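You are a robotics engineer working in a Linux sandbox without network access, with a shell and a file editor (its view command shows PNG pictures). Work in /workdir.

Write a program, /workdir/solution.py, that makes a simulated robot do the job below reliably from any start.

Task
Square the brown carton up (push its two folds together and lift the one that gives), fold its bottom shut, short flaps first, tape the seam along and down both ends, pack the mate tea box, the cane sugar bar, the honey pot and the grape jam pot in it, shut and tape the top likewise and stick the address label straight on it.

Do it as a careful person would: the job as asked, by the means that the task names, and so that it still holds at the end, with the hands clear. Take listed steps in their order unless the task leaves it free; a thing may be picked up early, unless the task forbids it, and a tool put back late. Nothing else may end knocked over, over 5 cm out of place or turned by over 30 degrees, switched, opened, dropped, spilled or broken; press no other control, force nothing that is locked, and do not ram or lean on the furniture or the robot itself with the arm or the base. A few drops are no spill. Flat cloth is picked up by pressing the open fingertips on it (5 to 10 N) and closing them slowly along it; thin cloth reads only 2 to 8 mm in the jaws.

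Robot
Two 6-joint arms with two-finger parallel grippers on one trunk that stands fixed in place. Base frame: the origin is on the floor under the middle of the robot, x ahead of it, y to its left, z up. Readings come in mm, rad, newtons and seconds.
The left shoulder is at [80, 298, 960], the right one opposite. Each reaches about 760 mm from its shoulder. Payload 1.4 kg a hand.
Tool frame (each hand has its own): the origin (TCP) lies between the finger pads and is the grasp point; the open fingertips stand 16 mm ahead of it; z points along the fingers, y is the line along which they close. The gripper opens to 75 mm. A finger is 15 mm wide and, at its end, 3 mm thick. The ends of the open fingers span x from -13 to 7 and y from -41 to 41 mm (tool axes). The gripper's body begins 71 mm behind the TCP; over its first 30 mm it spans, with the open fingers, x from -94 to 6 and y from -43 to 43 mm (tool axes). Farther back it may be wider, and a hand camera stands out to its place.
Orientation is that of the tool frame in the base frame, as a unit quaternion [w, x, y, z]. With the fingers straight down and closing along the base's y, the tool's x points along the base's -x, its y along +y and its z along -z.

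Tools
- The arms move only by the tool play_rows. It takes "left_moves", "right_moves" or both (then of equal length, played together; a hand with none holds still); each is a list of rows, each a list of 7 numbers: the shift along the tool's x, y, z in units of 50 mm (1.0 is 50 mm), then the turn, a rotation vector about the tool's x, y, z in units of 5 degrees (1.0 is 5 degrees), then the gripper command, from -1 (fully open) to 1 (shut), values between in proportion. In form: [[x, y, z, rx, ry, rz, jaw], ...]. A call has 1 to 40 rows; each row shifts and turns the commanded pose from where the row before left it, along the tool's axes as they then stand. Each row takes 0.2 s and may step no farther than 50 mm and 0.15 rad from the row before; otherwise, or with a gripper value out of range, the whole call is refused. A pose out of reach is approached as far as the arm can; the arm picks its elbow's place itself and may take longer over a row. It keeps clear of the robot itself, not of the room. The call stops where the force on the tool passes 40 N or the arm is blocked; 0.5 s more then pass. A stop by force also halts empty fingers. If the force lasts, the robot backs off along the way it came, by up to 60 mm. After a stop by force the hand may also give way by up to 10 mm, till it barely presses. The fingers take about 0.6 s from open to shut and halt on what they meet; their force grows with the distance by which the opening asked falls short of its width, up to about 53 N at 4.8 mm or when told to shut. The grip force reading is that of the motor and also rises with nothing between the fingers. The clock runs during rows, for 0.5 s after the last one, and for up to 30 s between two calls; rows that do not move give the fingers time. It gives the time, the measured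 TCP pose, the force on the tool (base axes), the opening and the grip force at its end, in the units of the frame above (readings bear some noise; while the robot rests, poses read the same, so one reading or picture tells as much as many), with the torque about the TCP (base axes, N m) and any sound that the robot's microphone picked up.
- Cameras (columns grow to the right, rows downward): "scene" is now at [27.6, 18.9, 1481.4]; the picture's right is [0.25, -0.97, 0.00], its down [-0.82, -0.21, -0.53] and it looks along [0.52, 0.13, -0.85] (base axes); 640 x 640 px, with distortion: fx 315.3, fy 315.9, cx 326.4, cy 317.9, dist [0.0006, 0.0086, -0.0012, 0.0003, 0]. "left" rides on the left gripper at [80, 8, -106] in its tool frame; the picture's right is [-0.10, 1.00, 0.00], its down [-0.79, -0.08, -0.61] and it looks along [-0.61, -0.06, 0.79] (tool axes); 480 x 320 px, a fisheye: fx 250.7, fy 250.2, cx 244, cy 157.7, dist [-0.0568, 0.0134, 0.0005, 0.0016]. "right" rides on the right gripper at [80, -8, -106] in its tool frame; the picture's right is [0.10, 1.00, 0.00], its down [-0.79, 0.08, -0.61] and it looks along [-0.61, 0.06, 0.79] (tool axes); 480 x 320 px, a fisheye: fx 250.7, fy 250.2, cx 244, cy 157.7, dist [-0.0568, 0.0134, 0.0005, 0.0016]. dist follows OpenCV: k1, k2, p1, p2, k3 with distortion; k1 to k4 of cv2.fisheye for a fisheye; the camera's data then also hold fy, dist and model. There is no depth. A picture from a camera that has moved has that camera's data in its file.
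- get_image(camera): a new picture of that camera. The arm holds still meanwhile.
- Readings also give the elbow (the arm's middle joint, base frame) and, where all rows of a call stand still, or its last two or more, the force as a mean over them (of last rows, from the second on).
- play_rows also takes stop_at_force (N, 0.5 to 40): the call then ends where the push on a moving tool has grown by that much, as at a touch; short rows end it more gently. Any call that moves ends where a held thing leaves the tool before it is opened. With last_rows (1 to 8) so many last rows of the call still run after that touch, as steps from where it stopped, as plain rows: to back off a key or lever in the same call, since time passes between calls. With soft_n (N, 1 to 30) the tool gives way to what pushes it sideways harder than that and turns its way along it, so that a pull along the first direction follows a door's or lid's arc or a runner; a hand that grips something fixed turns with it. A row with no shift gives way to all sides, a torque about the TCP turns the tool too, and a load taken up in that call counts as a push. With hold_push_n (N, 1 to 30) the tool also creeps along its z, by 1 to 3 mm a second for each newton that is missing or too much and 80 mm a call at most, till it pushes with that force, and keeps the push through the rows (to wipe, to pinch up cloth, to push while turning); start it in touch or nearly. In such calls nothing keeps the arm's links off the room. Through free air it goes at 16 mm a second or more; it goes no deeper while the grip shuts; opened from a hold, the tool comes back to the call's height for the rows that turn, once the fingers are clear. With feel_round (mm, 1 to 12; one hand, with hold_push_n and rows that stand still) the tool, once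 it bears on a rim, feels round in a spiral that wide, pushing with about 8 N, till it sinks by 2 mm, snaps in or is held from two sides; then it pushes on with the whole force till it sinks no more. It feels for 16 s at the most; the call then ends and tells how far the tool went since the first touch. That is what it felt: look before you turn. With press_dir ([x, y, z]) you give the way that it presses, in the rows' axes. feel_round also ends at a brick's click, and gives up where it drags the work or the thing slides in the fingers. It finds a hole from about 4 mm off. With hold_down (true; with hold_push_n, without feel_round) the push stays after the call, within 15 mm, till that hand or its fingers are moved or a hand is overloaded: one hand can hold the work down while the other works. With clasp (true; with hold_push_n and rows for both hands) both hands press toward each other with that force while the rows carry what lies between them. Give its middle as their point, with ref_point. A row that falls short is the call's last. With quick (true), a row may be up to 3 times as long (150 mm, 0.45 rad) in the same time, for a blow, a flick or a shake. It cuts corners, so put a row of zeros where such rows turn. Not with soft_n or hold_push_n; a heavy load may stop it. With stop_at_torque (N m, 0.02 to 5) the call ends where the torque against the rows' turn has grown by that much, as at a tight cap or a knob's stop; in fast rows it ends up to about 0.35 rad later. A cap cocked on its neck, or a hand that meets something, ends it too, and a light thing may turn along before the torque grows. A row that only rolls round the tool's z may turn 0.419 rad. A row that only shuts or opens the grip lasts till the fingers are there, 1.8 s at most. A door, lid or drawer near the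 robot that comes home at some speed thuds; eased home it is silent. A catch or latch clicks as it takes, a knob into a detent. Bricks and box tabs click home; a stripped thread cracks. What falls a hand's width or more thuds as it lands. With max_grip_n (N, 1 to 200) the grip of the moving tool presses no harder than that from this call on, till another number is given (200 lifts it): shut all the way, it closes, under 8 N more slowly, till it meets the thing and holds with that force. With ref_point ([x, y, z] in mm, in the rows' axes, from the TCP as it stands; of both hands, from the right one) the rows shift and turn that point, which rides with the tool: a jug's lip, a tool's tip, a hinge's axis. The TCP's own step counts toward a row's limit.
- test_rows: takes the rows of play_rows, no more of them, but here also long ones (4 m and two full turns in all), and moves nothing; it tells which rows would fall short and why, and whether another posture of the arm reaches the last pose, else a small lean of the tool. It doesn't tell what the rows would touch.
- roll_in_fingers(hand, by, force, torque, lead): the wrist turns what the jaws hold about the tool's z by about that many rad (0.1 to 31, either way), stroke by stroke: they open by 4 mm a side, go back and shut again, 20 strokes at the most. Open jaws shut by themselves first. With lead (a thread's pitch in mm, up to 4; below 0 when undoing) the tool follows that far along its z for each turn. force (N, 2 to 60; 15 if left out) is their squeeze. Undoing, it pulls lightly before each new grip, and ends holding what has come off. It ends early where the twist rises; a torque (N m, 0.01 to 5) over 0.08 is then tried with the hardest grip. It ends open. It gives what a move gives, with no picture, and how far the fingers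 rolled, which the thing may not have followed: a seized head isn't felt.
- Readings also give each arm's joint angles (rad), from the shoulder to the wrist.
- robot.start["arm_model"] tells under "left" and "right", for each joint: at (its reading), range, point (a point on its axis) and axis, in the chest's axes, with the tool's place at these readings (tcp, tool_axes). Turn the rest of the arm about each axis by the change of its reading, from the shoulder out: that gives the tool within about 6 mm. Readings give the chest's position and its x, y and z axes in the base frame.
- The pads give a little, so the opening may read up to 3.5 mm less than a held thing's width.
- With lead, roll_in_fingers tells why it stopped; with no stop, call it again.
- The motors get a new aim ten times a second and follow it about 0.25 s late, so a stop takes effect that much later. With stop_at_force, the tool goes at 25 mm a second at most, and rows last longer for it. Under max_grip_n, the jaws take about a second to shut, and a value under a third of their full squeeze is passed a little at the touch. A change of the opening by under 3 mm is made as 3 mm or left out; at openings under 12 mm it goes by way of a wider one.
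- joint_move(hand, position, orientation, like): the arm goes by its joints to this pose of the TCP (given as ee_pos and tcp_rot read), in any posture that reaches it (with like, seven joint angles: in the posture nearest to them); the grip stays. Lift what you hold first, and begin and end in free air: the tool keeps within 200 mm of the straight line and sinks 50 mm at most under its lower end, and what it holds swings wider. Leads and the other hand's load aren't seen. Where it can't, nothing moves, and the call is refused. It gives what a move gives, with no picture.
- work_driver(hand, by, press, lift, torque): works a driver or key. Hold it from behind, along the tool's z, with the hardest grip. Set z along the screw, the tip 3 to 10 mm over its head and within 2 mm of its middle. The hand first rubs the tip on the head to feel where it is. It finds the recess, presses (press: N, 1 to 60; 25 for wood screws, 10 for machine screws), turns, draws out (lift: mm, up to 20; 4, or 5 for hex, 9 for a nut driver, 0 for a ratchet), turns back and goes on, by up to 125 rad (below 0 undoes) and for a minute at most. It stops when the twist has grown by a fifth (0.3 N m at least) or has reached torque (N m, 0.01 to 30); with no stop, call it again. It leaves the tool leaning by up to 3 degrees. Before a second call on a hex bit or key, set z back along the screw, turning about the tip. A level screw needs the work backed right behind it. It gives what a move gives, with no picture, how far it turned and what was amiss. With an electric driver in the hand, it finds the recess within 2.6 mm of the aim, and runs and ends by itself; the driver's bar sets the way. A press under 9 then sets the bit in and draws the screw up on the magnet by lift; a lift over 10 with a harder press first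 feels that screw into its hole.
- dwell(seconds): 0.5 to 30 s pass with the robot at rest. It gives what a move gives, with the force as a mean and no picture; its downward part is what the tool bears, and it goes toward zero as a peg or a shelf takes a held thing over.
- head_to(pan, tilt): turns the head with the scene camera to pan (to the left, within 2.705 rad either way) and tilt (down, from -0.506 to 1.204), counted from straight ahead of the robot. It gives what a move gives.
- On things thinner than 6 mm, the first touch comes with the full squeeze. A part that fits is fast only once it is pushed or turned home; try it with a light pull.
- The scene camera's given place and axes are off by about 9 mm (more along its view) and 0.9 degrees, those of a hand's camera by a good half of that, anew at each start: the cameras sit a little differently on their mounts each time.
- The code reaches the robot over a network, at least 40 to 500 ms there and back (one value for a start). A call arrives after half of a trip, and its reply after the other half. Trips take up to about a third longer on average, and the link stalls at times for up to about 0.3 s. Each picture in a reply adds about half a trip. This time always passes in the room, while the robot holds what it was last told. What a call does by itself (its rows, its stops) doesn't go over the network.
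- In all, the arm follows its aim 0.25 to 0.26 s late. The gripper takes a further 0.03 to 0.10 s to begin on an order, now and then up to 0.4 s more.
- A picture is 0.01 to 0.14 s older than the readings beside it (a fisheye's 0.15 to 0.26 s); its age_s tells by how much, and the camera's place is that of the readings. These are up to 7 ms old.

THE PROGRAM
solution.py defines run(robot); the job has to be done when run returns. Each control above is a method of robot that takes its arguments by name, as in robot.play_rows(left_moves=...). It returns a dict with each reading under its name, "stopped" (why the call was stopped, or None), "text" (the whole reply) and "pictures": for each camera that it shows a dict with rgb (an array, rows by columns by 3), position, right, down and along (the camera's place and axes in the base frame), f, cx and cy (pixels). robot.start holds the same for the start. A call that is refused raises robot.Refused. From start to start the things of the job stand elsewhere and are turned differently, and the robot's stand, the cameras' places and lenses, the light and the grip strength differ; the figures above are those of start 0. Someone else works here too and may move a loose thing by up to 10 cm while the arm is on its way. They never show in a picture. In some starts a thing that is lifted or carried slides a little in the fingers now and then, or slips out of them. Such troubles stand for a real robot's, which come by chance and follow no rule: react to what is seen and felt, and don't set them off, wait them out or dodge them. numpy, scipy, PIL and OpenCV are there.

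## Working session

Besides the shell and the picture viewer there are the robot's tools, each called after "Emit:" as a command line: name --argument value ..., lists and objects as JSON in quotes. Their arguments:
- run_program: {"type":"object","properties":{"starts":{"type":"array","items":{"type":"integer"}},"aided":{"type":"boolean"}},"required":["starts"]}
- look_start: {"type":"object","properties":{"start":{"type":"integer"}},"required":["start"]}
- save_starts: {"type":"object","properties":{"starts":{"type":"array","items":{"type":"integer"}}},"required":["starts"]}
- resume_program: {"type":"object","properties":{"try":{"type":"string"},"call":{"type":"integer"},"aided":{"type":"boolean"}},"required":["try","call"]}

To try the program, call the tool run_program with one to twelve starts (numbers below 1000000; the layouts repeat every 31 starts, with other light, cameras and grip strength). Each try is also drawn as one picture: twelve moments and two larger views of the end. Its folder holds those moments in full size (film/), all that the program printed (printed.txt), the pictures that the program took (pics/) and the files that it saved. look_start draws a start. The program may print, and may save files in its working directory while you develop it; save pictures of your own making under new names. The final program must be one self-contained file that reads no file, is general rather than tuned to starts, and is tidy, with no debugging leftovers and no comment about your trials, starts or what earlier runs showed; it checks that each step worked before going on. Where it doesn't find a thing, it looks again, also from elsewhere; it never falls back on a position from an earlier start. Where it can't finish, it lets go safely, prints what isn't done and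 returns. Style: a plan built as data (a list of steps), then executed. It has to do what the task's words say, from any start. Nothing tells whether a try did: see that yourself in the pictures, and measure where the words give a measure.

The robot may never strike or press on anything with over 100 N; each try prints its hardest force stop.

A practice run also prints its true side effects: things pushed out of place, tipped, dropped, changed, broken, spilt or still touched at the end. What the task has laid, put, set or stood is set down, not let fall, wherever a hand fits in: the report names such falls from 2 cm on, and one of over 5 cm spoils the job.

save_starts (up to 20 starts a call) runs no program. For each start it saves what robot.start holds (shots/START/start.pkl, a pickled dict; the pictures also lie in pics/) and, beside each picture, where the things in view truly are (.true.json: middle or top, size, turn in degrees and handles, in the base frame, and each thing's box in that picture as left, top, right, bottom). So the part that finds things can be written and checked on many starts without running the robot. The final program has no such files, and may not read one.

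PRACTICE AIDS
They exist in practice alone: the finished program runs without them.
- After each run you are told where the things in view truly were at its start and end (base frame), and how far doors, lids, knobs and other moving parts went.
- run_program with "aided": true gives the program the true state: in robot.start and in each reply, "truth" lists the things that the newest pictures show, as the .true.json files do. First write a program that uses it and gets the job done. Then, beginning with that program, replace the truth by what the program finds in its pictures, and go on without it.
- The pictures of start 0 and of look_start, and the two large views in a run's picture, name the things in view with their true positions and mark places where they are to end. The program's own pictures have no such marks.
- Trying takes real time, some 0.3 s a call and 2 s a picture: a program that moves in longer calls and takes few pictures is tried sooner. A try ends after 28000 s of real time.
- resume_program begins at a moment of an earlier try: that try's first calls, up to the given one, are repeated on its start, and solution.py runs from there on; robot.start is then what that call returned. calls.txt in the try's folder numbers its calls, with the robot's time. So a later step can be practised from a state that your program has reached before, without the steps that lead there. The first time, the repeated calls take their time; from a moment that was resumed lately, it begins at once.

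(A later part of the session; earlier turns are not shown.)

View /tmp/m.png

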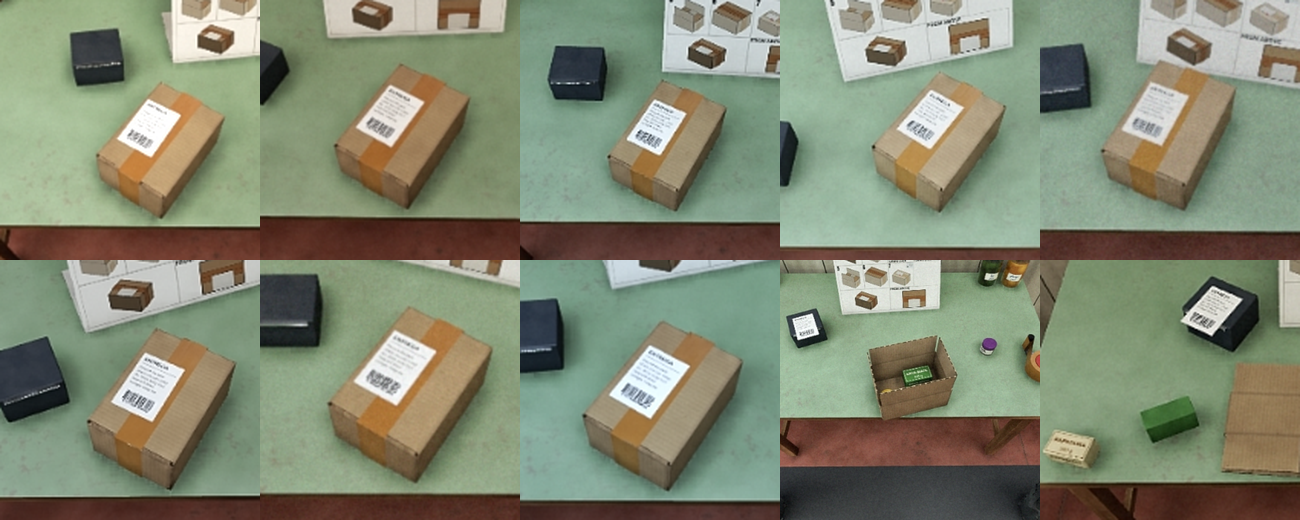

